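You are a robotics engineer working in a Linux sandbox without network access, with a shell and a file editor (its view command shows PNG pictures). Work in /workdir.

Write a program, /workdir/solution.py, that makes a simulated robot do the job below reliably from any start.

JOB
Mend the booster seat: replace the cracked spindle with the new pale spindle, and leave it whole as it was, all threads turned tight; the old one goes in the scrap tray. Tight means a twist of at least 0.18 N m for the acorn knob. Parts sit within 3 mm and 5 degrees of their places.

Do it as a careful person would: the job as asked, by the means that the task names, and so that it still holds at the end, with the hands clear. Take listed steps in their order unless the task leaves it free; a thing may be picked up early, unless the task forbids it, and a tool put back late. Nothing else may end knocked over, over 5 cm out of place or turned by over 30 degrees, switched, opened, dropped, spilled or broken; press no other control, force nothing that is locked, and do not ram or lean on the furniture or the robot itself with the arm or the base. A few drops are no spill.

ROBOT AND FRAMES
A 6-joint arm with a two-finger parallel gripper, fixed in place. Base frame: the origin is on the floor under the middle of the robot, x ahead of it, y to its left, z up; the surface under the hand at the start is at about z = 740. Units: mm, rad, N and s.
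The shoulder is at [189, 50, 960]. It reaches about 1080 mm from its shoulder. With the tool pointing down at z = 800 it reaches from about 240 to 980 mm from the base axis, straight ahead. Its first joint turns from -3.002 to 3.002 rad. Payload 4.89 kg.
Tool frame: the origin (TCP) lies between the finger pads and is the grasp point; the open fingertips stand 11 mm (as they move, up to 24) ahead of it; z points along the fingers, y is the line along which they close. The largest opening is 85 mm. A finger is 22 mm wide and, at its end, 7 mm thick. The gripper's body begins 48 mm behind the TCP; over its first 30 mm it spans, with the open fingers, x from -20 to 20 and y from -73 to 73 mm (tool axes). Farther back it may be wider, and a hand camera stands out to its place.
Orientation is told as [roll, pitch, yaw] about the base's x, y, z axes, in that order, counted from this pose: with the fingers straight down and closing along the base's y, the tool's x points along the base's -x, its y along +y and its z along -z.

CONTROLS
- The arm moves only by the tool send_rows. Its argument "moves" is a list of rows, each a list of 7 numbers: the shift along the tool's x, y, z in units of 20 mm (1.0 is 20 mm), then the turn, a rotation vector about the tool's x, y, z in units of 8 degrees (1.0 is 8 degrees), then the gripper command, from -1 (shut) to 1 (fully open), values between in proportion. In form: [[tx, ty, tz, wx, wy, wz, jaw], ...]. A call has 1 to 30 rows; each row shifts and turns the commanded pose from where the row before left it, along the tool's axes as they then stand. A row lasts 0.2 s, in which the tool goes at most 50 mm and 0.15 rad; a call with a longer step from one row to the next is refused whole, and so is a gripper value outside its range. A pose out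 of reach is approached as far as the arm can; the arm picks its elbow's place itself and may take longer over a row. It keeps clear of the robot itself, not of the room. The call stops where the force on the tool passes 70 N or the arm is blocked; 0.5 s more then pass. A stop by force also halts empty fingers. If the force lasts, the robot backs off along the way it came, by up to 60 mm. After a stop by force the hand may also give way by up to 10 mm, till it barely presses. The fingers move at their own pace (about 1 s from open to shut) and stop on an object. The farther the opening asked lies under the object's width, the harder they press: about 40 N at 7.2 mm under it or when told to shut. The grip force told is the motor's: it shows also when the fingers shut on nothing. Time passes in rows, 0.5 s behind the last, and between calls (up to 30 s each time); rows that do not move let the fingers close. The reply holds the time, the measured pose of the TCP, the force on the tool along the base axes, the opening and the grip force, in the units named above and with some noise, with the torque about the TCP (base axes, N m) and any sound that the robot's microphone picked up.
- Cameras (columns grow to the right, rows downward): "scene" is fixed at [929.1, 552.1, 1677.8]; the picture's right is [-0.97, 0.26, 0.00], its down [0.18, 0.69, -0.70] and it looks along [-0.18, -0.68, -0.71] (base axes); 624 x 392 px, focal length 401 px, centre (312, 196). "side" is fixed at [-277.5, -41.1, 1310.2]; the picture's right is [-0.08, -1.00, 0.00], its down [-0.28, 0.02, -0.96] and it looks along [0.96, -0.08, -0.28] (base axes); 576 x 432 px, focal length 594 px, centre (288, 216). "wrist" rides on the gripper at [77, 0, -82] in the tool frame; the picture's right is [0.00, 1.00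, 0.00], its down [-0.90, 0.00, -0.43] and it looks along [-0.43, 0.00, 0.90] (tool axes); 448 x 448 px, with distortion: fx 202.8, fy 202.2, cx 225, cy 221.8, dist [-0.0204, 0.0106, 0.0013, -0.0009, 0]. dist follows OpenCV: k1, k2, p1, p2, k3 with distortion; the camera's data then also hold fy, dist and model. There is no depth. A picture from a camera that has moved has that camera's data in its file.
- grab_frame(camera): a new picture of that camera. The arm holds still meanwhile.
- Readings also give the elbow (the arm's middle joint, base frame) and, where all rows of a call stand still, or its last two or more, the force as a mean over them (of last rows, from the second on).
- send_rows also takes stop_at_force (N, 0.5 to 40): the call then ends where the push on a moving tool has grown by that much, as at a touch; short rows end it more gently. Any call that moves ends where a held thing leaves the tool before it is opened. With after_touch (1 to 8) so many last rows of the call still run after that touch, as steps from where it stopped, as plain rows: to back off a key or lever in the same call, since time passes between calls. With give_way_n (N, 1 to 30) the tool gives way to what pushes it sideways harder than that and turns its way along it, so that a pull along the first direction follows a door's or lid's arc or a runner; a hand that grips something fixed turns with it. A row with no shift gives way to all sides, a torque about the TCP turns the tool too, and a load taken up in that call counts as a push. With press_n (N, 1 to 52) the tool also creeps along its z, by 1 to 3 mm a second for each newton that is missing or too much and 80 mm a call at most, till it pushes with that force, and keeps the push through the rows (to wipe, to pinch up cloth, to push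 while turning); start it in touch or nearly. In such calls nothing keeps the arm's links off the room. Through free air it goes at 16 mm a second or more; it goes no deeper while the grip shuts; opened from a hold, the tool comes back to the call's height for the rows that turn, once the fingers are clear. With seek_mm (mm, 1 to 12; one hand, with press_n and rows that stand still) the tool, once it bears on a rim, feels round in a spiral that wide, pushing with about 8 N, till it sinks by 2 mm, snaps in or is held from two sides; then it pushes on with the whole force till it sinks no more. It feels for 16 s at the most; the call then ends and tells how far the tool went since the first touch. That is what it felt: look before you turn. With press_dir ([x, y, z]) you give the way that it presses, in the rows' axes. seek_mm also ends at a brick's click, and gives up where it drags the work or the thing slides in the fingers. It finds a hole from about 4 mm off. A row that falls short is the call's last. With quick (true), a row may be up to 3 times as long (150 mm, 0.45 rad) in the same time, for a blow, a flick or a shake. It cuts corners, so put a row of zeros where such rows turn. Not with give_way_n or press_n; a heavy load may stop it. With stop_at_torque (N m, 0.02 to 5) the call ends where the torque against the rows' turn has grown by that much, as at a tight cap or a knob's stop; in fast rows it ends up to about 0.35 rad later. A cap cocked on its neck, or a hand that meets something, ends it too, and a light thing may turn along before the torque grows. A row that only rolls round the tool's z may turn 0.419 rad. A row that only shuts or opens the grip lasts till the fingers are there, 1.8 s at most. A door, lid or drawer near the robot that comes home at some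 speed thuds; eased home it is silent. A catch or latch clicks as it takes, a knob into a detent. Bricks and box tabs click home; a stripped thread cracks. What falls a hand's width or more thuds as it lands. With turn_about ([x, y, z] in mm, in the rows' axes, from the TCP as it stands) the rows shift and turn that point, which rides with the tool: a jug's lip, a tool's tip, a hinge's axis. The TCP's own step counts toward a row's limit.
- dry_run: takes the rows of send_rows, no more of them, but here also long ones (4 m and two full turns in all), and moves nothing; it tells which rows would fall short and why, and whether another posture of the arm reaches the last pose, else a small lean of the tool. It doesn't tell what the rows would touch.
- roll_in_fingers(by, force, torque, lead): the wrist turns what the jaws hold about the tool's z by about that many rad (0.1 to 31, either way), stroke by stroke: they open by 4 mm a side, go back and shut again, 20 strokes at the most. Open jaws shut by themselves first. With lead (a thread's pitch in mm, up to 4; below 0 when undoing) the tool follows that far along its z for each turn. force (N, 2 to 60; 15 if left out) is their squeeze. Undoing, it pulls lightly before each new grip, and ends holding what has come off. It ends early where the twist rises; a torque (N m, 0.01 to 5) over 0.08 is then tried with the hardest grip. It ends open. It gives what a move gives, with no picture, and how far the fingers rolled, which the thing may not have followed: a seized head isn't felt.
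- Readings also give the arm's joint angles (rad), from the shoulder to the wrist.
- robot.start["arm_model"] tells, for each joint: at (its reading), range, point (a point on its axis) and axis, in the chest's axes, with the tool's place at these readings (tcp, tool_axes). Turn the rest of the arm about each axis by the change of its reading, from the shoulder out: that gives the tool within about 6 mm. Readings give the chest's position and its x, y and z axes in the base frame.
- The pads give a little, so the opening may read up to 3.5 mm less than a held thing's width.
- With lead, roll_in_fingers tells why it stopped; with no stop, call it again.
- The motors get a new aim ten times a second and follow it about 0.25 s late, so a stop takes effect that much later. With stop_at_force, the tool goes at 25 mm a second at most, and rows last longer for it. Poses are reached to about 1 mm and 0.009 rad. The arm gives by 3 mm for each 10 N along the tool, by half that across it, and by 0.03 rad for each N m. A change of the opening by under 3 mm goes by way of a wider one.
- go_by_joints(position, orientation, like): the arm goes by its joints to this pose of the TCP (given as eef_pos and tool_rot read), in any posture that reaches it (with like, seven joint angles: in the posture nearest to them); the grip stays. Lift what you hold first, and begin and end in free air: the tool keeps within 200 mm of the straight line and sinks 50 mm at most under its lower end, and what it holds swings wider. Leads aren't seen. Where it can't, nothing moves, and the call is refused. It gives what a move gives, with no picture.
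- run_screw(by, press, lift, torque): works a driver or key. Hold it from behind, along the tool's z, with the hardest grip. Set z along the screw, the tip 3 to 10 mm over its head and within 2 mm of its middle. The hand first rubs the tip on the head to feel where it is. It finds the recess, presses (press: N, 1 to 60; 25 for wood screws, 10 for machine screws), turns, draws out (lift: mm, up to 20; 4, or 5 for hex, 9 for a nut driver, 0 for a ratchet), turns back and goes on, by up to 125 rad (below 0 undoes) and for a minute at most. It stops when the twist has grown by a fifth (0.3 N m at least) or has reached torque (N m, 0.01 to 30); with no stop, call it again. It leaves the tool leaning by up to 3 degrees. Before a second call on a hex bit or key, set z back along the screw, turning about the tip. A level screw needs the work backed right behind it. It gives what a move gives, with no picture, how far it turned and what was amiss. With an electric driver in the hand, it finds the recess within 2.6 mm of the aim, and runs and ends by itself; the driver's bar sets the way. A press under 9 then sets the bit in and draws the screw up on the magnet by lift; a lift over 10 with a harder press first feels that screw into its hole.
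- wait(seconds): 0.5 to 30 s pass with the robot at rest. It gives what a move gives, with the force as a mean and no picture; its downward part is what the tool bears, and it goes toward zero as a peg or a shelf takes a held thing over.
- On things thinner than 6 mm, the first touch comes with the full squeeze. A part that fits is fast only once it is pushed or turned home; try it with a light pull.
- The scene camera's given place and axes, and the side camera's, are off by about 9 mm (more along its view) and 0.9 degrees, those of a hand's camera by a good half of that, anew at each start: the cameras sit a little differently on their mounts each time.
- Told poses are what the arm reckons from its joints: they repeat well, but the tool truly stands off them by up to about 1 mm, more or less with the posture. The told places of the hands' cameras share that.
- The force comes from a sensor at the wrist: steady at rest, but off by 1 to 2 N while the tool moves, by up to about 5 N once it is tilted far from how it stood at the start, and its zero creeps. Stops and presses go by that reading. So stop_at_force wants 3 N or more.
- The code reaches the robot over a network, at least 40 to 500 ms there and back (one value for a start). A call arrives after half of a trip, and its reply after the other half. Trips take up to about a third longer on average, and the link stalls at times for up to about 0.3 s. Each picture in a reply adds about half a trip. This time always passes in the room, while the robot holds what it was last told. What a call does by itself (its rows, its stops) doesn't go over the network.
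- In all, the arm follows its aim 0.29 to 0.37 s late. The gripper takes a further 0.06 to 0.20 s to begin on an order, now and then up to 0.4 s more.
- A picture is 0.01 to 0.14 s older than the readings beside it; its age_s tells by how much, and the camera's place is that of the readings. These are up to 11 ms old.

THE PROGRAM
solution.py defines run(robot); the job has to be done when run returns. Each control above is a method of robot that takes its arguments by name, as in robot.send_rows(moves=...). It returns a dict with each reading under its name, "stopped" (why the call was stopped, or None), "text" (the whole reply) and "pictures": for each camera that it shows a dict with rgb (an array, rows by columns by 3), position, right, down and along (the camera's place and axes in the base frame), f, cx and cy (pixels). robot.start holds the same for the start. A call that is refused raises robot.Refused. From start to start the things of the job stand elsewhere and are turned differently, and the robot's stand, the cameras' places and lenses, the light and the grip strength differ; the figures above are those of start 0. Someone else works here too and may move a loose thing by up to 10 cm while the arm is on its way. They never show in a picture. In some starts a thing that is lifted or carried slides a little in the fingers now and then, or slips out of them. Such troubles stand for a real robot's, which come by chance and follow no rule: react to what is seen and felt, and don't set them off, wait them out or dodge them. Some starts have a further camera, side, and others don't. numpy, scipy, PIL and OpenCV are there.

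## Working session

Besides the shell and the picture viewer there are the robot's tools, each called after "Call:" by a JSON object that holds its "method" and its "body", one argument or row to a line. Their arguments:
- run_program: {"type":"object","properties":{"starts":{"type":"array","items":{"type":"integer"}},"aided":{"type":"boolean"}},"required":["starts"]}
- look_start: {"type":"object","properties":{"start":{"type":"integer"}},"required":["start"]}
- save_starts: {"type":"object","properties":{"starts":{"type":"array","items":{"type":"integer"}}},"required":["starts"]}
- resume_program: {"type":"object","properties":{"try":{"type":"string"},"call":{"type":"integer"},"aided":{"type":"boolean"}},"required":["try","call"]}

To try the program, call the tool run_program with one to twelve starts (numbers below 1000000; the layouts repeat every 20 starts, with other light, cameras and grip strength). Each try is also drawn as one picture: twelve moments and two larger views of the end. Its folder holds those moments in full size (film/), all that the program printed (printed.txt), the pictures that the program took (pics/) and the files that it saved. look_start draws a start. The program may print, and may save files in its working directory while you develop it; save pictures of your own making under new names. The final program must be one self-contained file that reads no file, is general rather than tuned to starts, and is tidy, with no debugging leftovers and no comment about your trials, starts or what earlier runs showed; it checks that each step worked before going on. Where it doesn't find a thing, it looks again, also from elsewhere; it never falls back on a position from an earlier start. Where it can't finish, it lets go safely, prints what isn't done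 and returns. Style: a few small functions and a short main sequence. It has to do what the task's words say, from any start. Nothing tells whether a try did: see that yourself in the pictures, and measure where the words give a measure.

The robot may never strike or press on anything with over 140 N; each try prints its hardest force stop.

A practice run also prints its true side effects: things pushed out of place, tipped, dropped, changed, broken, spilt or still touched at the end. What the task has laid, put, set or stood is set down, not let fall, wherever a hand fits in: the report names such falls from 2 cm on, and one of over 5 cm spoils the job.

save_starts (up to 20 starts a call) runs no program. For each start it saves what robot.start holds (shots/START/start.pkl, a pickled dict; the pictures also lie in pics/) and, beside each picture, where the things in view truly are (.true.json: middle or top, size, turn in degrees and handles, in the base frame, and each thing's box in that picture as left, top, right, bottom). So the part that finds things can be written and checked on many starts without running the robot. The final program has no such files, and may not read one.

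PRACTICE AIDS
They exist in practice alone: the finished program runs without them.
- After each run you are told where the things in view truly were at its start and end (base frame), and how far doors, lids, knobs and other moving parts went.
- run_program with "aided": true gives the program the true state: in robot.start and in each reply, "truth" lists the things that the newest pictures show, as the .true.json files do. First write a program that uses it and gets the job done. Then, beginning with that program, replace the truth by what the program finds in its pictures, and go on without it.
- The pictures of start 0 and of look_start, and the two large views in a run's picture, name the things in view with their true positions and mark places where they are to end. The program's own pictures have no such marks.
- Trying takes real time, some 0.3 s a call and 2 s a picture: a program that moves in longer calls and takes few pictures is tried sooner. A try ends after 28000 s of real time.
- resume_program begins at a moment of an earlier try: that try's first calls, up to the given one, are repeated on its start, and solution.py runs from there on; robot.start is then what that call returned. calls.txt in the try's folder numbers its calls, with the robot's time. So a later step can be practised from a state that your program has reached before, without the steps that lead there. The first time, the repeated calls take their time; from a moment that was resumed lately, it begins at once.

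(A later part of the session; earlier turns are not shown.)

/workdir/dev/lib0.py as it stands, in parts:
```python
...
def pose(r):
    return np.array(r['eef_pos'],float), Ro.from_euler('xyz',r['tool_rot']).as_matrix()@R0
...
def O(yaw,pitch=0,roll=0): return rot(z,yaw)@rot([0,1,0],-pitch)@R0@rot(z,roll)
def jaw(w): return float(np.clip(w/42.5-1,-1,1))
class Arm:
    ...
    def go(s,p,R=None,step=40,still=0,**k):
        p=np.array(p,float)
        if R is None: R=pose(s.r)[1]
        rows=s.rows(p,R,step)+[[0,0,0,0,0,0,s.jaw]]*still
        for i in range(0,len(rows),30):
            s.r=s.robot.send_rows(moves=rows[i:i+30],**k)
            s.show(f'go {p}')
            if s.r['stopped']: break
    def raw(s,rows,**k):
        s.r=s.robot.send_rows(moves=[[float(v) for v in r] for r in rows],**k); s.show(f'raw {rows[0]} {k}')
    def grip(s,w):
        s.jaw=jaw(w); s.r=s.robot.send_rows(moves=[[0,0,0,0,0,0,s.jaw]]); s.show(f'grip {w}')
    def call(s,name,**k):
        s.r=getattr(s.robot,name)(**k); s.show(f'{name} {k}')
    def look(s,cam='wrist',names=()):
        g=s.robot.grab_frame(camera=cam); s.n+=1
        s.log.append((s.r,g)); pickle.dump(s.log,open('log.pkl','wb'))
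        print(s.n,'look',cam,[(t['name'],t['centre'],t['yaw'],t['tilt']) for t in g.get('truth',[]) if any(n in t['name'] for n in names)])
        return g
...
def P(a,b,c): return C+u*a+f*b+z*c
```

Call:
{"method": "run_program", "body": {
  "starts": [0],
  "aided": true
}}

```text
start 0: the program ran to its end; ended at 93 s after 16 calls; force stops 0; side effects: none; picture: runs/003_start0/film.png
truly, at the start (base frame, mm): dark spindle middle [729.0, -145.0, 875.0], turned -135.0 degrees; pale spindle middle [541.0, -445.0, 825.0], turned -127.0 degrees; dark spindle middle [670.0, -204.0, 875.0], turned -135.0 degrees; dark spindle middle [640.0, -234.0, 875.0], turned -135.0 degrees; comb rail middle [684.0, -190.0, 964.0], turned -135.0 degrees; acorn knob middle [759.0, -115.0, 986.0], turned -135.0 degrees; acorn knob middle [610.0, -264.0, 986.0], turned -135.0 degrees; cracked spindle middle [699.0, -175.0, 875.0], turned -135.0 degrees; scrap top [891.0, 42.0, 744.0], turned -133.0 degrees
truly, at the end (base frame, mm): dark spindle middle [729.0, -145.0, 875.0], turned -135.0 degrees; pale spindle middle [541.0, -445.0, 825.0], turned -127.0 degrees; dark spindle middle [669.0, -205.0, 875.0], turned -135.0 degrees; dark spindle middle [640.0, -234.0, 875.0], turned -135.0 degrees; comb rail middle [684.0, -190.0, 964.0], turned -135.0 degrees; acorn knob middle [759.0, -116.0, 986.0], turned -135.0 degrees; acorn knob middle [610.0, -264.0, 988.0], turned -136.0 degrees; cracked spindle middle [699.0, -175.0, 875.0], turned -135.0 degrees; scrap top [891.0, 42.0, 744.0], turned -133.0 degrees; booster seat middle [629.0, -134.0, 860.0], turned -135.0 degrees; spindle stand middle [541.0, -445.0, 752.0], turned -127.0 degrees
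2 wait {'seconds': 1} | 4.0 [610.3, -263.9, 1059.6] [0.0, 0.003, -0.784] F [0.2, 0.5, 0.2] T [-0.06, 0.02, -0.01] w 85.2 0.0 j7 0.115 None ['mean force: [0.17, 0.39, 0.24]']
3 raw [0, 0, 0, 0, 0, 0, 1] {} | 5.0 [610.3, -263.9, 1059.6] [0.0, 0.003, -0.784] F [0.2, 0.7, 0.3] T [-0.08, 0.01, 0.0] w 85.2 0.0 j7 0.115 None ['mean force: [0.17, 0.54, 0.36]']
4 raw [0, 0, 0, 0, 0, 0, 1] {} | 6.4 [610.3, -263.9, 1059.6] [0.0, 0.003, -0.784] F [0.2, 0.9, 0.3] T [-0.11, 0.02, -0.02] w 85.2 0.1 j7 0.115 None ['mean force: [0.23, 0.68, 0.22]']
5 go [ 610.15 -263.85 1060.  ] | 7.8 [610.3, -263.9, 1059.6] [0.0, 0.003, -0.784] F [0.2, 0.5, 0.4] T [-0.06, 0.02, -0.01] w 85.2 0.0 j7 0.115 None ['mean force: [0.22, 0.58, 0.14]']
6 wait {'seconds': 1} | 9.5 [610.3, -263.9, 1059.6] [0.0, 0.003, -0.784] F [0.2, 0.5, 0.0] T [-0.06, 0.01, -0.02] w 85.2 0.1 j7 0.115 None ['mean force: [0.17, 0.47, 0.08]']
7 grip 45 | 11.1 [610.1, -263.7, 1060.4] [0.003, -0.004, -0.783] F [0.7, 0.1, 0.0] T [0.01, 0.08, 0.0] w 45.1 0.0 j7 0.113 None ['mean force: [0.3, 0.37, 0.24]']
8 go [ 610.15 -263.85 1002.  ] | 13.2 [610.1, -263.6, 1001.8] [0.0, 0.003, -0.792] F [0.1, 0.5, 0.8] T [-0.05, 0.0, -0.01] w 45.1 0.1 j7 0.124 None ['mean force: [0.27, 0.15, 0.32]']
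9 look wrist [('acorn knob', [759.0, -115.0, 986.0], -135.0, 0), ('acorn knob', [610.0, -264.0, 986.0], -135.0, 0)]
10 grip 26 | 14.8 [610.1, -263.7, 1001.9] [0.0, 0.003, -0.792] F [0.3, 0.1, 0.8] T [-0.04, 0.07, -0.01] w 28.1 5.7 j7 0.124 None ['mean force: [0.05, -0.01, 0.46]']
11 look wrist [('acorn knob', [759.0, -115.0, 986.0], -135.0, 0), ('acorn knob', [610.0, -264.0, 986.0], -135.0, 0)]
12 roll_in_fingers {'by': -6.28, 'lead': -2, 'force': 30} | 53.5 [609.9, -263.5, 1003.7] [-0.009, 0.004, -0.794] F [0.5, 0.3, -0.3] T [-0.02, 0.08, -0.01] w 41.5 0.0 j7 0.129 None ['mean force: [0.24, 0.31, -0.26]', 'fingers rolled: -6.283', 'strokes: 4']
13 look wrist [('acorn knob', [759.0, -115.0, 986.0], -135.0, 0), ('acorn knob', [610.0, -264.0, 987.0], -135.0, 0)]
14 roll_in_fingers {'by': -6.28, 'lead': -2, 'force': 30} | 92.7 [610.2, -263.8, 1005.6] [-0.019, 0.002, -0.795] F [0.6, 0.2, -0.4] T [-0.02, 0.09, -0.02] w 42.0 0.0 j7 0.136 None ['mean force: [0.36, 0.22, -0.11]', 'fingers rolled: -6.283', 'strokes: 4']
15 look wrist [('acorn knob', [759.0, -116.0, 986.0], -135.0, 0), ('acorn knob', [610.0, -264.0, 988.0], -136.0, 0)]
16 look side [('acorn knob', [759.0, -116.0, 986.0], -135.0, 0), ('acorn knob', [610.0, -264.0, 988.0], -136.0, 0)]
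```

```bash
cd /workdir; cat > solution.py <<'E'
import sys; sys.path.insert(0,'/workdir/dev')
from lib0 import *
def run(robot):
    a=Arm(robot,jaw(42))
    a.go(P(105,0,1004),O(-45),step=15,still=2)
    for i in range(8):
        t=time.time()
        a.call('roll_in_fingers',by=-6.28,lead=-1.25,force=20)
        print(time.time()-t)
        a.look(names=['knob'])
        if a.r['width']<33: break
    print(a.r['text'])
E
```

```text
(no output)
```

Call:
{"method": "resume_program", "body": {
  "try": "003_start0",
  "call": 14,
  "aided": true
}}

```text
start 0: the program ran to its end; ended at 259 s after 11 calls; force stops 0; side effects: bs finial2 is still touched; picture: runs/004_start0/film.png
truly, at the start (base frame, mm): dark spindle middle [729.0, -145.0, 875.0], turned -135.0 degrees; pale spindle middle [541.0, -445.0, 825.0], turned -127.0 degrees; dark spindle middle [670.0, -204.0, 875.0], turned -135.0 degrees; dark spindle middle [640.0, -234.0, 875.0], turned -135.0 degrees; comb rail middle [684.0, -190.0, 964.0], turned -135.0 degrees; acorn knob middle [759.0, -115.0, 986.0], turned -135.0 degrees; acorn knob middle [610.0, -264.0, 986.0], turned -135.0 degrees; cracked spindle middle [699.0, -175.0, 875.0], turned -135.0 degrees; scrap top [891.0, 42.0, 744.0], turned -133.0 degrees
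truly, at the end (base frame, mm): dark spindle middle [729.0, -145.0, 875.0], turned -135.0 degrees; pale spindle middle [541.0, -445.0, 825.0], turned -127.0 degrees; dark spindle middle [670.0, -205.0, 875.0], turned -135.0 degrees; dark spindle middle [640.0, -234.0, 875.0], turned -135.0 degrees; comb rail middle [684.0, -190.0, 964.0], turned -135.0 degrees; acorn knob middle [759.0, -116.0, 986.0], turned -135.0 degrees; acorn knob middle [610.0, -264.0, 998.0], turned 22.0 degrees; cracked spindle middle [699.0, -175.0, 875.0], turned -135.0 degrees; scrap top [891.0, 42.0, 744.0], turned -133.0 degrees; booster seat middle [629.0, -134.0, 860.0], turned -135.0 degrees; spindle stand middle [541.0, -445.0, 752.0], turned -127.0 degrees
 None ['mean force: [0.46, 0.25, 0.21]']
2 roll_in_fingers {'by': -6.28, 'lead': -1.25, 'force': 20} | 131.8 [609.8, -264.1, 1005.8] [0.007, 0.002, -0.789] F [0.4, 0.3, -0.4] T [-0.03, 0.04, 0.0] w 41.5 0.1 j7 0.117 None ['mean force: [0.34, 0.19, -0.42]', 'fingers rolled: -6.283', 'strokes: 4']
47.741233348846436
3 look wrist [('acorn knob', [759.0, -116.0, 986.0], -135.0, 0), ('acorn knob', [610.0, -264.0, 989.0], -136.0, 0)]
4 roll_in_fingers {'by': -6.28, 'lead': -1.25, 'force': 20} | 170.0 [609.8, -264.4, 1006.3] [0.017, 0.003, -0.791] F [0.3, 0.4, -0.6] T [-0.02, 0.03, -0.02] w 42.0 0.1 j7 0.113 None ['mean force: [0.51, 0.09, -0.38]', 'fingers rolled: -6.283', 'strokes: 4']
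48.94514298439026
5 look wrist [('acorn knob', [759.0, -116.0, 986.0], -135.0, 0), ('acorn knob', [610.0, -264.0, 990.0], -136.0, 0)]
6 roll_in_fingers {'by': -6.28, 'lead': -1.25, 'force': 20} | 209.9 [609.6, -264.5, 1007.5] [0.024, 0.003, -0.787] F [0.2, 0.9, -0.1] T [-0.1, 0.04, -0.02] w 42.0 0.0 j7 0.108 None ['mean force: [0.25, 0.69, -0.15]', 'fingers rolled: -6.283', 'strokes: 4']
58.86592245101929
7 look wrist [('acorn knob', [759.0, -116.0, 986.0], -135.0, 0), ('acorn knob', [610.0, -264.0, 991.0], -137.0, 0)]
8 roll_in_fingers {'by': -6.28, 'lead': -1.25, 'force': 20} | 249.4 [609.6, -264.6, 1008.6] [0.033, 0.0, -0.791] F [0.4, 0.7, -0.8] T [-0.06, 0.08, -0.01] w 42.0 0.1 j7 0.106 None ['mean force: [0.36, 0.4, -0.52]', 'fingers rolled: -6.283', 'strokes: 4']
54.60834550857544
9 look wrist [('acorn knob', [759.0, -116.0, 986.0], -135.0, 0), ('acorn knob', [610.0, -264.0, 992.0], -138.0, 0)]
10 roll_in_fingers {'by': -6.28, 'lead': -1.25, 'force': 20} | 259.0 [609.0, -264.5, 1014.6] [-0.032, -0.014, 2.0] F [0.0, 0.1, -0.8] T [0.01, 0.01, -0.02] w 28.1 40.0 j7 -2.684 it has come off its thread and is still held ['fingers rolled: -2.793', 'strokes: 2', 'stopped: it has come off its thread and is still held']
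19.6526038646698
11 look wrist [('acorn knob', [759.0, -116.0, 986.0], -135.0, 0), ('acorn knob', [610.0, -264.0, 998.0], 22.0, 4)]
time_s: 259.0
eef_pos: [609.0, -264.5, 1014.6]
tool_rot: [-0.032, -0.014, 2.0]
force: [0.0, 0.1, -0.8]
ft_torque: [0.01, 0.01, -0.02]
width: 28.1
grip_force: 40.0
joint angles: [-0.684, 0.278, 0.0, 1.583, 1.862, 1.536, -2.684]
elbow: [154.9, -67.7, 1368.9]
chest position: [0.2, 0.1, 960.1]
chest axes: [[1.0, 0.0, 0.0], [0.0, 1.0, 0.0], [0.0, 0.0, 1.0]]
fingers rolled: -2.793
strokes: 2
stopped: it has come off its thread and is still held
```

```bash
cd /workdir; cat > solution.py <<'E'
import sys; sys.path.insert(0,'/workdir/dev')
from lib0 import *
def run(robot):
    a=Arm(robot)
    a.jaw=jaw(40)
    a.go(P(105,0,1060),O(-45),still=1)
    for i in range(6): a.raw([[0,0,-0.01,0,0,0,a.jaw]])
    for i in range(6): a.raw([[0.01,0,0,0,0,0,a.jaw]])
    def spin(ang,dz=0,**k):
        n=int(np.ceil(abs(ang)/.41)); t=time.time()
        a.raw([[0,0,dz/n/20,0,0,ang/n/np.radians(8),a.jaw]]*n,**k); print('   real',round(time.time()-t,1))
    spin(2.7-a.r['joint angles'][-1])
    R=pose(a.r)[1]; yaw=np.degrees(a.r['tool_rot'][2])
    a.go(P(105,0,1002),O(yaw),step=15,still=1)
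    for i in range(8):
        t=time.time()
        a.grip(24); print('   real',round(time.time()-t,1))
        spin(-5.4,-0.86)
        a.look(names=['knob'])
        a.raw([[0,0,-0.03,0,0,0,a.jaw]]+[[0,0,0,0,0,0,a.jaw]]*2)
        a.raw([[0,0,0.03,0,0,0,a.jaw]])
        if i==7: break
        a.grip(38)
        spin(5.4)
    a.raw([[0,0,-0.5,0,0,0,a.jaw]]*2,stop_at_force=5)
    a.look(names=['knob'])
E
```

```text
(no output)
```

Call:
{"method": "run_program", "body": {
  "starts": [0],
  "aided": true
}}

```text
start 0: the program ran to its end; ended at 124 s after 71 calls; force stops 0; side effects: bs finial2 is still touched; picture: runs/005_start0/film.png
truly, at the start (base frame, mm): dark spindle middle [729.0, -145.0, 875.0], turned -135.0 degrees; pale spindle middle [541.0, -445.0, 825.0], turned -127.0 degrees; dark spindle middle [670.0, -204.0, 875.0], turned -135.0 degrees; dark spindle middle [640.0, -234.0, 875.0], turned -135.0 degrees; comb rail middle [684.0, -190.0, 964.0], turned -135.0 degrees; acorn knob middle [759.0, -115.0, 986.0], turned -135.0 degrees; acorn knob middle [610.0, -264.0, 986.0], turned -135.0 degrees; cracked spindle middle [699.0, -175.0, 875.0], turned -135.0 degrees; scrap top [891.0, 42.0, 744.0], turned -133.0 degrees
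truly, at the end (base frame, mm): dark spindle middle [729.0, -145.0, 875.0], turned -135.0 degrees; pale spindle middle [541.0, -445.0, 825.0], turned -127.0 degrees; dark spindle middle [670.0, -204.0, 875.0], turned -135.0 degrees; dark spindle middle [640.0, -234.0, 875.0], turned -135.0 degrees; comb rail middle [685.0, -190.0, 964.0], turned -135.0 degrees; acorn knob middle [759.0, -115.0, 986.0], turned -135.0 degrees; acorn knob middle [610.0, -264.0, 1014.0], turned 176.0 degrees; cracked spindle middle [699.0, -175.0, 875.0], turned -135.0 degrees; scrap top [891.0, 42.0, 744.0], turned -133.0 degrees; booster seat middle [629.0, -134.0, 860.0], turned -135.0 degrees; spindle stand middle [541.0, -445.0, 752.0], turned -127.0 degrees
264.1, 1009.7] [0.005, -0.001, 2.913] F [0.6, 0.2, 0.2] T [0.02, 0.07, -0.03] w 27.6 11.4 j7 2.704 None ['mean force: [0.45, 0.44, 0.08]']
   real 2.4
59 raw [0, 0, -0.0030714285714285713, 0, 0, np.float64(-2.762475083666469), -0.43529411764705883] {} | 106.0 [610.5, -263.9, 1012.3] [0.0, 0.003, 2.034] F [0.0, 0.1, -0.4] T [0.01, 0.0, -0.01] w 27.6 11.6 j7 -2.702 None []
   real 8.6
60 look wrist [('acorn knob', [759.0, -115.0, 986.0], -135.0, 0), ('acorn knob', [611.0, -264.0, 994.0], -132.0, 0)]
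61 raw [0, 0, -0.03, 0, 0, 0, -0.43529411764705883] {} | 107.7 [610.4, -263.8, 1011.9] [0.0, 0.001, 2.032] F [0.4, 0.4, -0.2] T [-0.03, 0.05, -0.01] w 27.6 11.5 j7 -2.698 None ['mean force: [0.25, 0.24, -0.31]']
62 raw [0, 0, 0.03, 0, 0, 0, -0.43529411764705883] {} | 108.7 [610.4, -263.8, 1011.9] [0.0, 0.001, 2.032] F [0.0, 0.5, -0.6] T [-0.05, -0.02, -0.02] w 27.6 11.5 j7 -2.698 None []
63 grip 38 | 110.2 [610.4, -263.8, 1011.9] [0.0, 0.001, 2.032] F [0.1, 0.6, 0.1] T [-0.06, 0.0, -0.02] w 38.4 0.1 j7 -2.698 None ['mean force: [0.23, 0.41, -0.15]']
64 raw [0, 0, 0.0, 0, 0, np.float64(2.762475083666469), -0.10588235294117643] {} | 113.8 [610.4, -264.1, 1011.5] [0.006, 0.0, 2.908] F [0.0, 0.3, -0.4] T [-0.03, 0.02, 0.01] w 38.4 0.0 j7 2.709 None []
   real 2.3
65 grip 24 | 115.6 [610.4, -264.0, 1011.6] [0.005, 0.0, 2.918] F [0.3, 0.0, -0.4] T [0.02, 0.04, -0.01] w 28.1 15.3 j7 2.698 None ['mean force: [0.24, 0.04, -0.36]']
   real 3.0
66 raw [0, 0, -0.0030714285714285713, 0, 0, np.float64(-2.762475083666469), -0.43529411764705883] {} | 119.2 [610.5, -264.1, 1013.1] [0.002, 0.005, 2.03] F [-0.3, 0.3, -0.4] T [0.0, -0.02, 0.01] w 28.1 15.4 j7 -2.697 None []
   real 9.0
67 look wrist [('acorn knob', [759.0, -115.0, 986.0], -135.0, 0), ('acorn knob', [611.0, -264.0, 994.0], 176.0, 0)]
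68 raw [0, 0, -0.03, 0, 0, 0, -0.43529411764705883] {} | 120.9 [610.5, -264.1, 1013.0] [0.002, 0.005, 2.03] F [-0.1, 0.0, 0.2] T [0.02, -0.01, 0.0] w 28.1 15.0 j7 -2.697 None ['mean force: [0.01, 0.06, 0.1]']
69 raw [0, 0, 0.03, 0, 0, 0, -0.43529411764705883] {} | 121.9 [610.5, -264.1, 1013.0] [0.002, 0.005, 2.03] F [0.3, 0.0, 0.3] T [0.03, 0.06, -0.01] w 28.1 14.3 j7 -2.697 None []
70 raw [0, 0, -0.5, 0, 0, 0, -0.43529411764705883] {'stop_at_force': 5} | 123.6 [610.0, -263.9, 1032.9] [0.002, 0.005, 2.03] F [0.1, 0.0, -1.0] T [0.0, 0.01, 0.0] w 28.1 14.7 j7 -2.697 None []
71 look wrist [('acorn knob', [759.0, -115.0, 986.0], -135.0, 0), ('acorn knob', [610.0, -264.0, 1014.0], 176.0, 0)]
```

```bash
cd /workdir; cat runs/005_start0/printed.txt | cut -c1-260
```

```text
1 go [ 610.15 -263.85 1060.  ] | 2.5 [610.7, -263.6, 1059.3] [-0.002, 0.003, -0.786] F [0.3, 0.5, -0.1] T [-0.08, 0.03, 0.0] w 40.8 0.0 j7 0.119 None []
2 raw [0, 0, -0.01, 0, 0, 0, -0.05882352941176472] {} | 3.5 [610.4, -263.9, 1059.3] [-0.002, 0.003, -0.786] F [0.2, 0.8, 0.4] T [-0.09, 0.02, -0.01] w 40.8 0.1 j7 0.117 None []
3 raw [0, 0, -0.01, 0, 0, 0, -0.05882352941176472] {} | 4.5 [610.5, -263.7, 1060.4] [-0.002, 0.003, -0.786] F [0.1, 0.5, 0.5] T [-0.06, 0.0, -0.01] w 40.8 0.1 j7 0.117 None []
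4 raw [0, 0, -0.01, 0, 0, 0, -0.05882352941176472] {} | 5.5 [610.5, -263.7, 1060.3] [-0.002, 0.003, -0.786] F [0.2, 0.6, 0.1] T [-0.07, 0.01, -0.02] w 40.8 0.1 j7 0.117 None []
5 raw [0, 0, -0.01, 0, 0, 0, -0.05882352941176472] {} | 6.6 [610.5, -263.7, 1060.3] [-0.002, 0.003, -0.786] F [0.1, 0.5, 0.2] T [-0.07, 0.0, -0.03] w 40.8 0.1 j7 0.117 None []
6 raw [0, 0, -0.01, 0, 0, 0, -0.05882352941176472] {} | 7.6 [610.5, -263.7, 1060.3] [-0.002, 0.003, -0.786] F [0.1, 0.4, 0.2] T [-0.05, 0.0, -0.02] w 40.8 0.1 j7 0.117 None []
7 raw [0, 0, -0.01, 0, 0, 0, -0.05882352941176472] {} | 8.6 [610.5, -263.7, 1060.3] [-0.002, 0.003, -0.786] F [0.2, 0.5, 0.2] T [-0.05, 0.01, -0.02] w 40.8 0.0 j7 0.117 None []
8 raw [0.01, 0, 0, 0, 0, 0, -0.05882352941176472] {} | 9.6 [610.5, -263.7, 1060.3] [-0.002, 0.003, -0.786] F [0.0, 0.4, 0.0] T [-0.05, -0.02, -0.02] w 40.8 0.1 j7 0.117 None []
9 raw [0.01, 0, 0, 0, 0, 0, -0.05882352941176472] {} | 10.6 [609.7, -263.3, 1061.5] [-0.002, 0.003, -0.786] F [0.2, 0.5, 0.5] T [-0.05, 0.02, 0.01] w 40.8 0.1 j7 0.117 None []
10 raw [0.01, 0, 0, 0, 0, 0, -0.05882352941176472] {} | 11.6 [609.9, -263.3, 1061.4] [-0.002, 0.003, -0.786] F [0.4, 0.3, -0.1] T [-0.02, 0.05, 0.01] w 40.8 0.0 j7 0.117 None []
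11 raw [0.01, 0, 0, 0, 0, 0, -0.05882352941176472] {} | 12.7 [609.8, -263.3, 1061.4] [-0.002, 0.003, -0.786] F [0.6, 0.1, -0.2] T [0.0, 0.07, 0.01] w 40.8 0.0 j7 0.117 None []
12 raw [0.01, 0, 0, 0, 0, 0, -0.05882352941176472] {} | 13.7 [609.8, -263.4, 1061.4] [-0.002, 0.003, -0.786] F [0.1, 0.1, 0.0] T [0.01, 0.0, 0.0] w 40.8 0.1 j7 0.117 None []
13 raw [0.01, 0, 0, 0, 0, 0, -0.05882352941176472] {} | 14.7 [609.8, -263.3, 1061.4] [-0.002, 0.003, -0.786] F [0.3, 0.2, -0.2] T [-0.01, 0.03, 0.0] w 40.8 0.1 j7 0.117 None []
14 raw [0, 0, 0.0, 0, 0, np.float64(2.6427678300409223), -0.05882352941176472] {} | 16.9 [609.2, -263.3, 1061.2] [-0.006, 0.0, 2.914] F [0.3, 0.5, 0.0] T [-0.05, 0.05, 0.0] w 40.8 0.1 j7 2.697 None []
   real 1.6
15 go [ 610.15 -263.85 1002.  ] | 18.7 [610.4, -263.9, 1001.8] [0.004, 0.0, 2.918] F [0.5, 0.1, 0.5] T [0.0, 0.07, 0.01] w 40.8 0.1 j7 2.698 None []
16 grip 24 | 20.7 [610.4, -263.7, 1001.9] [0.004, 0.0, 2.918] F [0.3, 0.3, 0.2] T [0.0, 0.03, 0.0] w 27.6 15.1 j7 2.698 None ['mean force: [0.58, 0.46, 0.48]']
   real 3.5
17 raw [0, 0, -0.0030714285714285713, 0, 0, np.float64(-2.762475083666469), -0.43529411764705883] {} | 24.3 [610.1, -263.8, 1002.7] [0.002, 0.003, 2.034] F [0.3, -0.1, 0.7] T [0.04, 0.1, -0.03] w 27.6 15.4 j7 -2.7 None []
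   real 10.4
18 look wrist [('acorn knob', [759.0, -115.0, 986.0], -135.0, 0), ('acorn knob', [610.0, -264.0, 987.0], 174.0, 0)]
19 raw [0, 0, -0.03, 0, 0, 0, -0.43529411764705883] {} | 26.1 [610.1, -263.8, 1002.7] [0.0, 0.003, 2.032] F [0.3, 0.1, -2.5] T [-0.01, 0.09, 0.02] w 27.6 15.3 j7 -2.7 None ['mean force: [0.5, -0.12, -2.24]']
20 raw [0, 0, 0.03, 0, 0, 0, -0.43529411764705883] {} | 27.1 [610.1, -263.8, 1002.7] [0.0, 0.003, 2.032] F [0.3, 0.0, -3.0] T [0.02, 0.08, -0.01] w 27.6 15.0 j7 -2.7 None []
21 grip 38 | 28.5 [610.2, -263.9, 1003.0] [0.0, 0.003, 2.032] F [0.2, 0.1, 0.4] T [-0.02, 0.02, -0.02] w 37.9 0.0 j7 -2.7 None ['mean force: [0.21, -0.17, -0.33]']
22 raw [0, 0, 0.0, 0, 0, np.float64(2.762475083666469), -0.10588235294117643] {} | 32.1 [610.1, -264.0, 1002.9] [0.007, 0.002, 2.913] F [0.4, 0.4, -0.2] T [-0.03, 0.04, -0.02] w 37.9 0.0 j7 2.704 None []
   real 2.7
23 grip 24 | 33.5 [610.1, -263.7, 1003.0] [0.005, 0.002, 2.915] F [0.6, 0.8, 0.4] T [-0.06, 0.07, -0.02] w 27.6 14.6 j7 2.702 None ['mean force: [0.45, 0.77, 0.2]']
   real 3.3
24 raw [0, 0, -0.0030714285714285713, 0, 0, np.float64(-2.762475083666469), -0.43529411764705883] {} | 38.1 [610.0, -263.5, 1003.8] [0.002, 0.005, 2.032] F [0.4, 0.2, -1.0] T [0.03, 0.06, -0.01] w 27.6 15.4 j7 -2.698 None []
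   real 13.4
25 look wrist [('acorn knob', [759.0, -115.0, 986.0], -135.0, 0), ('acorn knob', [610.0, -264.0, 988.0], 124.0, 0)]
26 raw [0, 0, -0.03, 0, 0, 0, -0.43529411764705883] {} | 39.8 [610.0, -263.5, 1003.8] [0.002, 0.005, 2.032] F [0.0, -0.2, -3.9] T [0.06, 0.06, -0.03] w 27.6 15.2 j7 -2.698 None ['mean force: [0.09, 0.01, -3.74]']
27 raw [0, 0, 0.03, 0, 0, 0, -0.43529411764705883] {} | 40.8 [610.0, -263.5, 1003.8] [0.002, 0.005, 2.032] F [0.0, 0.0, -4.4] T [0.04, 0.03, -0.02] w 27.6 15.4 j7 -2.698 None []
28 grip 38 | 43.2 [610.1, -263.6, 1003.0] [0.002, 0.005, 2.032] F [0.1, 0.5, 0.2] T [-0.06, -0.01, 0.0] w 37.9 0.0 j7 -2.698 None ['mean force: [0.16, 0.4, -0.33]']
29 raw [0, 0, 0.0, 0, 0, np.float64(2.762475083666469), -0.10588235294117643] {} | 46.9 [610.4, -263.8, 1004.6] [0.005, -0.002, 2.911] F [0.6, 0.3, -0.1] T [-0.04, 0.07, 0.01] w 37.9 0.0 j7 2.705 None []
   real 3.6
30 grip 24 | 48.9 [610.4, -263.7, 1004.6] [0.003, -0.002, 2.915] F [-0.2, -0.1, -0.5] T [0.04, -0.07, 0.02] w 28.1 15.4 j7 2.704 None ['mean force: [0.23, 0.56, 0.16]']
   real 3.7
31 raw [0, 0, -0.0030714285714285713, 0, 0, np.float64(-2.762475083666469), -0.43529411764705883] {} | 52.5 [610.5, -264.0, 1005.4] [0.003, 0.007, 2.032] F [0.4, 0.2, 0.6] T [0.04, 0.01, -0.05] w 28.1 15.3 j7 -2.698 None []
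   real 10.5
32 look wrist [('acorn knob', [759.0, -115.0, 986.0], -135.0, 0), ('acorn knob', [611.0, -264.0, 989.0], 74.0, 0)]
33 raw [0, 0, -0.03, 0, 0, 0, -0.43529411764705883] {} | 54.2 [610.5, -264.0, 1005.4] [0.002, 0.007, 2.032] F [-0.1, 0.1, -2.6] T [0.03, -0.02, -0.04] w 28.1 15.6 j7 -2.697 None ['mean force: [0.19, -0.04, -2.51]']
34 raw [0, 0, 0.03, 0, 0, 0, -0.43529411764705883] {} | 55.2 [610.5, -264.0, 1005.4] [0.002, 0.007, 2.032] F [0.1, 0.3, -3.1] T [0.0, -0.01, -0.04] w 28.1 15.6 j7 -2.697 None []
35 grip 38 | 56.6 [610.5, -264.0, 1005.4] [0.003, 0.007, 2.032] F [0.1, 0.1, 0.1] T [0.0, 0.02, -0.02] w 37.9 0.1 j7 -2.697 None ['mean force: [-0.02, 0.34, -0.41]']
36 raw [0, 0, 0.0, 0, 0, np.float64(2.762475083666469), -0.10588235294117643] {} | 60.2 [610.3, -264.2, 1005.4] [0.007, -0.002, 2.913] F [0.2, 0.0, -0.2] T [0.01, 0.04, -0.01] w 37.9 0.1 j7 2.704 None []
   real 3.1
37 grip 24 | 61.7 [610.4, -263.8, 1005.4] [0.007, -0.003, 2.915] F [0.3, 0.6, 0.1] T [-0.05, 0.03, 0.01] w 28.1 15.5 j7 2.702 None ['mean force: [0.34, 0.89, 0.39]']
   real 2.8
38 raw [0, 0, -0.0030714285714285713, 0, 0, np.float64(-2.762475083666469), -0.43529411764705883] {} | 66.2 [610.4, -263.9, 1006.7] [0.005, 0.001, 2.033] F [0.4, 0.1, -2.8] T [-0.03, 0.06, 0.01] w 28.1 14.5 j7 -2.7 None []
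   real 10.9
39 look wrist [('acorn knob', [759.0, -115.0, 986.0], -135.0, 0), ('acorn knob', [611.0, -264.0, 990.0], 22.0, 0)]
40 raw [0, 0, -0.03, 0, 0, 0, -0.43529411764705883] {} | 67.8 [610.4, -263.9, 1006.7] [0.005, 0.001, 2.033] F [-0.1, 0.3, -3.2] T [-0.02, 0.05, 0.02] w 28.1 15.1 j7 -2.7 None ['mean force: [0.11, 0.36, -3.58]']
41 raw [0, 0, 0.03, 0, 0, 0, -0.43529411764705883] {} | 68.8 [610.4, -263.9, 1006.7] [0.005, 0.001, 2.033] F [0.4, 0.2, -3.6] T [0.01, 0.12, 0.02] w 28.1 14.7 j7 -2.7 None []
42 grip 38 | 71.0 [610.5, -263.8, 1007.8] [0.005, 0.001, 2.033] F [0.2, 0.3, -0.1] T [-0.04, 0.04, 0.01] w 37.9 0.1 j7 -2.7 None ['mean force: [0.49, 0.24, -1.01]']
43 raw [0, 0, 0.0, 0, 0, np.float64(2.762475083666469), -0.10588235294117643] {} | 74.5 [610.3, -263.8, 1007.3] [0.007, -0.002, 2.913] F [0.3, 0.4, -0.1] T [-0.03, 0.04, 0.0] w 37.9 0.1 j7 2.704 None []
   real 2.9
44 grip 24 | 76.6 [610.3, -263.8, 1007.4] [0.007, -0.002, 2.913] F [0.7, 0.4, -0.2] T [-0.02, 0.09, 0.01] w 27.6 15.0 j7 2.704 None ['mean force: [0.61, 0.4, -0.1]']
   real 3.9
45 raw [0, 0, -0.0030714285714285713, 0, 0, np.float64(-2.762475083666469), -0.43529411764705883] {} | 80.2 [610.5, -263.6, 1008.3] [0.005, 0.003, 2.033] F [0.0, 0.1, -3.5] T [0.01, 0.0, -0.04] w 27.6 15.0 j7 -2.698 None []
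   real 9.3
46 look wrist [('acorn knob', [759.0, -115.0, 986.0], -135.0, 0), ('acorn knob', [611.0, -264.0, 991.0], -29.0, 0)]
47 raw [0, 0, -0.03, 0, 0, 0, -0.43529411764705883] {} | 81.9 [610.5, -263.6, 1008.3] [0.005, 0.003, 2.032] F [0.1, 0.0, -3.2] T [-0.03, 0.01, -0.01] w 27.6 14.9 j7 -2.698 None ['mean force: [-0.07, -0.11, -3.37]']
48 raw [0, 0, 0.03, 0, 0, 0, -0.43529411764705883] {} | 82.9 [610.5, -263.6, 1008.3] [0.005, 0.003, 2.032] F [-0.2, -0.2, -3.6] T [0.0, -0.03, -0.01] w 27.6 14.7 j7 -2.698 None []
49 grip 38 | 84.3 [610.6, -263.4, 1008.7] [0.005, 0.003, 2.032] F [0.0, 0.2, -0.2] T [-0.04, 0.0, 0.0] w 37.9 0.1 j7 -2.698 None ['mean force: [0.19, 0.04, -0.98]']
50 raw [0, 0, 0.0, 0, 0, np.float64(2.762475083666469), -0.10588235294117643] {} | 87.9 [610.4, -263.5, 1008.8] [0.005, -0.002, 2.909] F [0.3, 0.3, -0.3] T [-0.03, 0.05, 0.0] w 37.9 0.1 j7 2.707 None []
   real 2.9
51 grip 24 | 90.0 [610.4, -263.5, 1008.8] [0.005, -0.003, 2.913] F [0.1, 0.2, 0.0] T [0.0, -0.01, -0.01] w 27.1 11.5 j7 2.705 None ['mean force: [0.25, 0.16, -0.13]']
   real 4.2
52 raw [0, 0, -0.0030714285714285713, 0, 0, np.float64(-2.762475083666469), -0.43529411764705883] {} | 93.6 [610.4, -264.1, 1009.5] [0.002, 0.003, 2.03] F [0.5, 0.1, -2.0] T [0.05, 0.1, -0.04] w 27.1 11.7 j7 -2.697 None []
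   real 9.9
53 look wrist [('acorn knob', [759.0, -115.0, 986.0], -135.0, 0), ('acorn knob', [611.0, -264.0, 992.0], -81.0, 0)]
54 raw [0, 0, -0.03, 0, 0, 0, -0.43529411764705883] {} | 95.3 [610.4, -264.1, 1009.6] [0.004, 0.003, 2.03] F [-0.1, 0.0, -1.5] T [0.03, 0.05, 0.0] w 27.1 11.0 j7 -2.697 None ['mean force: [-0.07, 0.1, -1.66]']
55 raw [0, 0, 0.03, 0, 0, 0, -0.43529411764705883] {} | 96.3 [610.4, -264.1, 1009.6] [0.004, 0.003, 2.03] F [0.0, 0.4, -1.7] T [-0.02, 0.05, 0.01] w 27.1 11.5 j7 -2.697 None []
56 grip 38 | 97.5 [610.4, -264.1, 1009.7] [0.004, 0.003, 2.03] F [0.0, 0.0, 0.0] T [0.02, 0.01, -0.02] w 38.4 0.1 j7 -2.697 None ['mean force: [0.13, 0.04, -0.54]']
57 raw [0, 0, 0.0, 0, 0, np.float64(2.762475083666469), -0.10588235294117643] {} | 101.1 [610.4, -264.3, 1009.7] [0.007, -0.002, 2.911] F [0.1, 0.4, 0.0] T [-0.02, 0.02, 0.0] w 38.4 0.0 j7 2.707 None []
   real 2.4
58 grip 24 | 102.4 [610.4, -264.1, 1009.7] [0.005, -0.001, 2.913] F [0.6, 0.2, 0.2] T [0.02, 0.07, -0.03] w 27.6 11.4 j7 2.704 None ['mean force: [0.45, 0.44, 0.08]']
   real 2.4
59 raw [0, 0, -0.0030714285714285713, 0, 0, np.float64(-2.762475083666469), -0.43529411764705883] {} | 106.0 [610.5, -263.9, 1012.3] [0.0, 0.003, 2.034] F [0.0, 0.1, -0.4] T [0.01, 0.0, -0.01] w 27.6 11.6 j7 -2.702 None []
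   real 8.6
60 look wrist [('acorn knob', [759.0, -115.0, 986.0], -135.0, 0), ('acorn knob', [611.0, -264.0, 994.0], -132.0, 0)]
61 raw [0, 0, -0.03, 0, 0, 0, -0.43529411764705883] {} | 107.7 [610.4, -263.8, 1011.9] [0.0, 0.001, 2.032] F [0.4, 0.4, -0.2] T [-0.03, 0.05, -0.01] w 27.6 11.5 j7 -2.698 None ['mean force: [0.25, 0.24, -0.31]']
62 raw [0, 0, 0.03, 0, 0, 0, -0.43529411764705883] {} | 108.7 [610.4, -263.8, 1011.9] [0.0, 0.001, 2.032] F [0.0, 0.5, -0.6] T [-0.05, -0.02, -0.02] w 27.6 11.5 j7 -2.698 None []
63 grip 38 | 110.2 [610.4, -263.8, 1011.9] [0.0, 0.001, 2.032] F [0.1, 0.6, 0.1] T [-0.06, 0.0, -0.02] w 38.4 0.1 j7 -2.698 None ['mean force: [0.23, 0.41, -0.15]']
64 raw [0, 0, 0.0, 0, 0, np.float64(2.762475083666469), -0.10588235294117643] {} | 113.8 [610.4, -264.1, 1011.5] [0.006, 0.0, 2.908] F [0.0, 0.3, -0.4] T [-0.03, 0.02, 0.01] w 38.4 0.0 j7 2.709 None []
   real 2.3
65 grip 24 | 115.6 [610.4, -264.0, 1011.6] [0.005, 0.0, 2.918] F [0.3, 0.0, -0.4] T [0.02, 0.04, -0.01] w 28.1 15.3 j7 2.698 None ['mean force: [0.24, 0.04, -0.36]']
   real 3.0
66 raw [0, 0, -0.0030714285714285713, 0, 0, np.float64(-2.762475083666469), -0.43529411764705883] {} | 119.2 [610.5, -264.1, 1013.1] [0.002, 0.005, 2.03] F [-0.3, 0.3, -0.4] T [0.0, -0.02, 0.01] w 28.1 15.4 j7 -2.697 None []
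   real 9.0
67 look wrist [('acorn knob', [759.0, -115.0, 986.0], -135.0, 0), ('acorn knob', [611.0, -264.0, 994.0], 176.0, 0)]
68 raw [0, 0, -0.03, 0, 0, 0, -0.43529411764705883] {} | 120.9 [610.5, -264.1, 1013.0] [0.002, 0.005, 2.03] F [-0.1, 0.0, 0.2] T [0.02, -0.01, 0.0] w 28.1 15.0 j7 -2.697 None ['mean force: [0.01, 0.06, 0.1]']
69 raw [0, 0, 0.03, 0, 0, 0, -0.43529411764705883] {} | 121.9 [610.5, -264.1, 1013.0] [0.002, 0.005, 2.03] F [0.3, 0.0, 0.3] T [0.03, 0.06, -0.01] w 28.1 14.3 j7 -2.697 None []
70 raw [0, 0, -0.5, 0, 0, 0, -0.43529411764705883] {'stop_at_force': 5} | 123.6 [610.0, -263.9, 1032.9] [0.002, 0.005, 2.03] F [0.1, 0.0, -1.0] T [0.0, 0.01, 0.0] w 28.1 14.7 j7 -2.697 None []
71 look wrist [('acorn knob', [759.0, -115.0, 986.0], -135.0, 0), ('acorn knob', [610.0, -264.0, 1014.0], 176.0, 0)]
```

```bash
cd /workdir; cat > dev/lib0.py <<'E'
import numpy as np, pickle, os, time
from scipy.spatial.transform import Rotation as Ro
np.set_printoptions(precision=1,suppress=True,linewidth=170)
R0=np.diag([-1.,1,-1]); z=np.array([0,0,1.])
def pose(r):
    return np.array(r['eef_pos'],float), Ro.from_euler('xyz',r['tool_rot']).as_matrix()@R0
def rot(ax,deg):
    ax=np.array(ax,float); return Ro.from_rotvec(ax/np.linalg.norm(ax)*np.radians(deg)).as_matrix()
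def O(yaw,pitch=0,roll=0): return rot(z,yaw)@rot([0,1,0],-pitch)@R0@rot(z,roll)
def jaw(w): return float(np.clip(w/42.5-1,-1,1))
C=np.array([684.4,-189.6,0]); u=np.array([-1,-1,0])/2**.5; f=np.array([-1,1,0])/2**.5
def P(a,b,c): return C+u*a+f*b+z*c
def L(p): p=np.array(p)-C; return np.array([p@u,p@f,p[2]])
class Arm:
    def __init__(s,robot,j=1):
        s.robot=robot; s.r=robot.start; s.jaw=j; s.log=[]; s.n=0; s.p,s.R=pose(s.r); s.quiet=False
    def show(s,tag):
        r=s.r; s.n+=1
        extra=[l for l in r['text'].split('\n') if not l.startswith(('time_s','eef_pos','tool_rot','force:','ft_torque','width','grip_force','joint','elbow','chest','mean force'))]
        p,R=pose(r); F=np.array(r.get('mean force',r['force']))
        if not s.quiet or r['stopped']: print(s.n,tag,'|',L(p),'e',p-s.p,np.degrees(Ro.from_matrix(R@s.R.T).as_rotvec()),'F',np.array([F@u,F@f,F[2]]),r['ft_torque'],'w',r['width'],r['grip_force'],'j7 %.1f'%r['joint angles'][-1],r['stopped'] or '',extra or '')
    def rows(s,p,R,step=40,turn=.14):
        p0,Ra=s.p,s.R
        w=Ro.from_matrix(Ra.T@R).as_rotvec()
        n=max(1,int(np.ceil(max(np.linalg.norm(p-p0)/step,np.linalg.norm(w)/turn))))
        return [[*((Ra@Ro.from_rotvec(w*i/n).as_matrix()).T@(p-p0)/n/20),*(w/n/np.radians(8)),s.jaw] for i in range(n)]
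    def go(s,p,R=None,step=40,still=0,**k):
        rows=s.rows(np.array(p,float),s.R if R is None else R,step)+[[0,0,0,0,0,0,s.jaw]]*still
        for i in range(0,len(rows),30):
            s.raw(rows[i:i+30],'go',**k)
            if s.r['stopped']: break
    def raw(s,rows,tag='raw',**k):
        s.r=s.robot.send_rows(moves=[[float(v) for v in r] for r in rows],**k)
        for r in rows:
            s.p=s.p+s.R@np.array(r[:3])*20; s.R=s.R@Ro.from_rotvec(np.array(r[3:6])*np.radians(8)).as_matrix()
        s.show(f'{tag} {k or ""}')
        if s.r['stopped'] or 'press_n' in k or 'give_way_n' in k: s.p,s.R=pose(s.r)
    def spin(s,ang,dz=0,rate=.41,**k):
        n=int(np.ceil(abs(ang)/rate))
        s.raw([[0,0,dz/n/20,0,0,ang/n/np.radians(8),s.jaw]]*n,'spin',**k)
    def grip(s,w):
        s.jaw=jaw(w); s.raw([[0,0,0,0,0,0,s.jaw]],f'grip {w}')
    def call(s,name,**k):
        s.r=getattr(s.robot,name)(**k); s.show(f'{name} {k}')
        if name!='wait': s.p,s.R=pose(s.r)
    def look(s,cam='wrist',names=()):
        g=s.robot.grab_frame(camera=cam); s.n+=1
        s.log.append((s.r,g)); pickle.dump(s.log,open('log.pkl','wb'))
        print(s.n,'look',cam,[(t['name'],L(t['centre']).round(1).tolist(),t['yaw'],t['tilt']) for t in g.get('truth',[]) if any(n in t['name'] for n in names)])
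        return g
    def true(s,name): return [t for t in s.log[-1][1]['truth'] if name in t['name']]
E
cat > solution.py <<'E'
import sys; sys.path.insert(0,'/workdir/dev')
from lib0 import *
def run(robot):
    a=Arm(robot,jaw(24))
    a.go(P(105,0,1050)); a.spin(2.7); a.go(P(105,0,1030),O(-45)); a.look()
    a.go(P(105,0,1050)); a.go(P(260,140,1050)); a.go(P(260,140,790))
    a.go(P(260,140,765),stop_at_force=3); a.look(names=['knob'])
    a.grip(45); a.look(names=['knob']); a.go(P(260,140,830)); a.look(names=['knob'])
    a.go(P(260,170,830),O(-45,30)); a.look()
    a.go(P(260,140,1060),O(-45)); a.go(P(105,30,1010),O(-45,40)); a.look()
    a.go(P(105,0,1060),O(-45)); a.go(P(-105,0,1060)); a.grip(38)
    a.spin(2.7-a.r['joint angles'][-1]); a.go(P(-105,0,1002),step=20)
    a.quiet=True
    for i in range(8):
        a.grip(24); a.spin(-5.4,-0.86)
        if i==7: break
        a.grip(36); a.spin(5.4)
    a.quiet=False
    a.go(P(-105,0,1030),stop_at_force=5); a.look(names=['knob'])
    a.go(P(-105,0,1060)); a.spin(2.7); a.go(P(340,140,1060),O(-45)); a.go(P(340,140,790))
    a.go(P(340,140,765),stop_at_force=3); a.grip(45); a.go(P(340,140,830)); a.look(names=['knob'])
    a.go(P(340,140,1060)); a.go(P(0,60,1040),O(-45,20)); a.look()
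    a.go(P(0,0,1060),O(45)); a.look(); a.go(P(0,0,984)); a.look()
    a.grip(0); a.look(names=['rail'])
    a.go(P(0,0,1000),stop_at_force=15); a.look(names=['rail'])
    a.go(P(0,0,1050),stop_at_force=15); a.look(names=['rail'])
    a.look('side'); a.look('scene')
E
```

```text
(no output)
```

Call:
{"method": "resume_program", "body": {
  "try": "005_start0",
  "call": 70,
  "aided": true
}}

```text
start 0: the program ran to its end; ended at 265 s after 78 calls; force stops 0; side effects: bs comb is still touched; picture: runs/006_start0/film.png
truly, at the start (base frame, mm): dark spindle middle [729.0, -145.0, 875.0], turned -135.0 degrees; pale spindle middle [541.0, -445.0, 825.0], turned -127.0 degrees; dark spindle middle [670.0, -204.0, 875.0], turned -135.0 degrees; dark spindle middle [640.0, -234.0, 875.0], turned -135.0 degrees; comb rail middle [684.0, -190.0, 964.0], turned -135.0 degrees; acorn knob middle [759.0, -115.0, 986.0], turned -135.0 degrees; acorn knob middle [610.0, -264.0, 986.0], turned -135.0 degrees; cracked spindle middle [699.0, -175.0, 875.0], turned -135.0 degrees; scrap top [891.0, 42.0, 744.0], turned -133.0 degrees
truly, at the end (base frame, mm): dark spindle middle [729.0, -145.0, 875.0], turned -135.0 degrees; pale spindle middle [541.0, -445.0, 825.0], turned -127.0 degrees; dark spindle middle [669.0, -204.0, 875.0], turned -135.0 degrees; dark spindle middle [640.0, -234.0, 875.0], turned -135.0 degrees; comb rail middle [683.0, -189.0, 1029.0], turned -135.0 degrees; acorn knob middle [344.0, -331.0, 757.0], turned -3.0 degrees; acorn knob middle [402.0, -274.0, 757.0], turned 15.0 degrees; cracked spindle middle [699.0, -175.0, 875.0], turned -135.0 degrees; scrap top [891.0, 42.0, 744.0], turned -133.0 degrees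; booster seat middle [628.0, -134.0, 860.0], turned -135.0 degrees; spindle stand middle [541.0, -445.0, 752.0], turned -127.0 degrees; leaflet middle [1040.0, -105.0, 873.0], turned -146.0 degrees; scrap tray middle [891.0, 42.0, 752.0], turned -133.0 degrees
.1    0.4 1064.8] e [-0.9 -0.3  4.8] [-0.1 -0.2 -0.2] F [-0.7  0.  -1.3] [-0.04, 0.07, -0.03] w 27.1 14.3 j7 -2.7  
57 spin  | [-103.9    0.1 1065.6] e [-0.8 -0.6  5.6] [ 0.  -0.2 -0.1] F [-0.6 -0.  -0.7] [-0.02, 0.05, -0.01] w 27.1 14.6 j7 -0.0  
58 go  | [ 340.2  142.9 1064.8] e [-2.2  1.9  4.8] [-0.1 -0.4 -0.4] F [-0.6 -0.4 -0.3] [0.0, 0.11, -0.01] w 27.1 14.7 j7 -0.4  
59 go  | [340.3 141.1 794.7] e [-1.   0.6  4.7] [-0.3 -0.1 -0.4] F [-0.4 -0.1 -0.3] [-0.02, 0.04, -0.01] w 27.1 14.1 j7 -0.4  
60 go {'stop_at_force': 3} | [340.2 140.6 778.7] e [-0.6  0.3 13.7] [-0.3 -0.1 -0.4] F [-0.8 -0.5  1.1] [0.01, 0.11, -0.01] w 27.1 14.1 j7 -0.4 stopped in row 1: the force on the tool changed by as much as was asked; the commanded pose now lies on the row's line, as far along as the tool got ["stopped in row 1: the force on the tool changed by as much as was asked; the commanded pose now lies on the row's line, as far along as the tool got"]
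61 grip 45  | [340.2 140.6 778.7] e [0. 0. 0.] [0. 0. 0.] F [-0.5 -0.2  0.1] [0.0, 0.07, -0.01] w 45.6 0.1 j7 -0.4  
62 go  | [340.2 140.5 829.1] e [-0.5  0.2 -0.9] [-0.1 -0.1  0.1] F [-0.1  0.1 -0.5] [0.02, 0.01, -0.01] w 45.6 0.0 j7 -0.4  
63 look wrist [('acorn knob', [340.7, 140.7, 757.0], -3.0, 0), ('acorn knob', [259.4, 140.0, 757.0], 15.0, 0)]
64 go  | [ 340.   140.5 1059.2] e [-0.4  0.3 -0.8] [-0.2  0.   0.1] F [-0.1  0.6 -0.7] [-0.06, -0.04, -0.02] w 45.6 0.1 j7 -0.4  
65 go  | [  -0.1   60.8 1040. ] e [-0.5  0.7 -0. ] [0.  0.3 0.2] F [-0.8 -0.1 -0.8] [-0.04, 0.07, -0.07] w 45.6 0.0 j7 0.3  
66 look wrist []
67 go  | [  -0.4    0.7 1059.3] e [-0.2  0.8 -0.7] [-0.   0.2  0.6] F [-0.6  1.1 -0.6] [-0.16, -0.06, -0.01] w 45.6 0.2 j7 -1.3  
68 look wrist []
69 go  | [  0.2   1.2 983.5] e [-1.   0.7 -0.5] [0.1 0.2 0.4] F [0.  0.3 0. ] [-0.01, -0.02, 0.02] w 45.6 0.1 j7 -1.3  
70 look wrist []
71 grip 0  | [ -0.    0.4 984.1] e [-0.3  0.3  0.1] [-0.2 -0.   0.3] F [-0.8 -1.6  0.3] [-0.03, 0.0, 0.0] w 22.1 39.7 j7 -1.3  
72 look wrist [('comb rail', [0.6, -0.0, 964.0], -135.0, 0)]
73 go {'stop_at_force': 15} | [  0.4   0.6 998.8] e [-0.7  0.1 -1.2] [-0.1  0.1  0.2] F [-0.6 -0.3 -2.4] [-0.03, 0.07, -0.03] w 22.1 39.9 j7 -1.3  
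74 look wrist [('comb rail', [0.6, -0.0, 979.0], -135.0, 0)]
75 go {'stop_at_force': 15} | [   0.5    0.9 1049.5] e [-1.   0.3 -0.5] [-0.1  0.1  0.3] F [-0.1 -0.  -2.2] [0.01, 0.01, -0.02] w 22.1 39.7 j7 -1.3  
76 look wrist [('comb rail', [0.6, 1.4, 1029.0], -135.0, 0)]
77 look side []
78 look scene []
```

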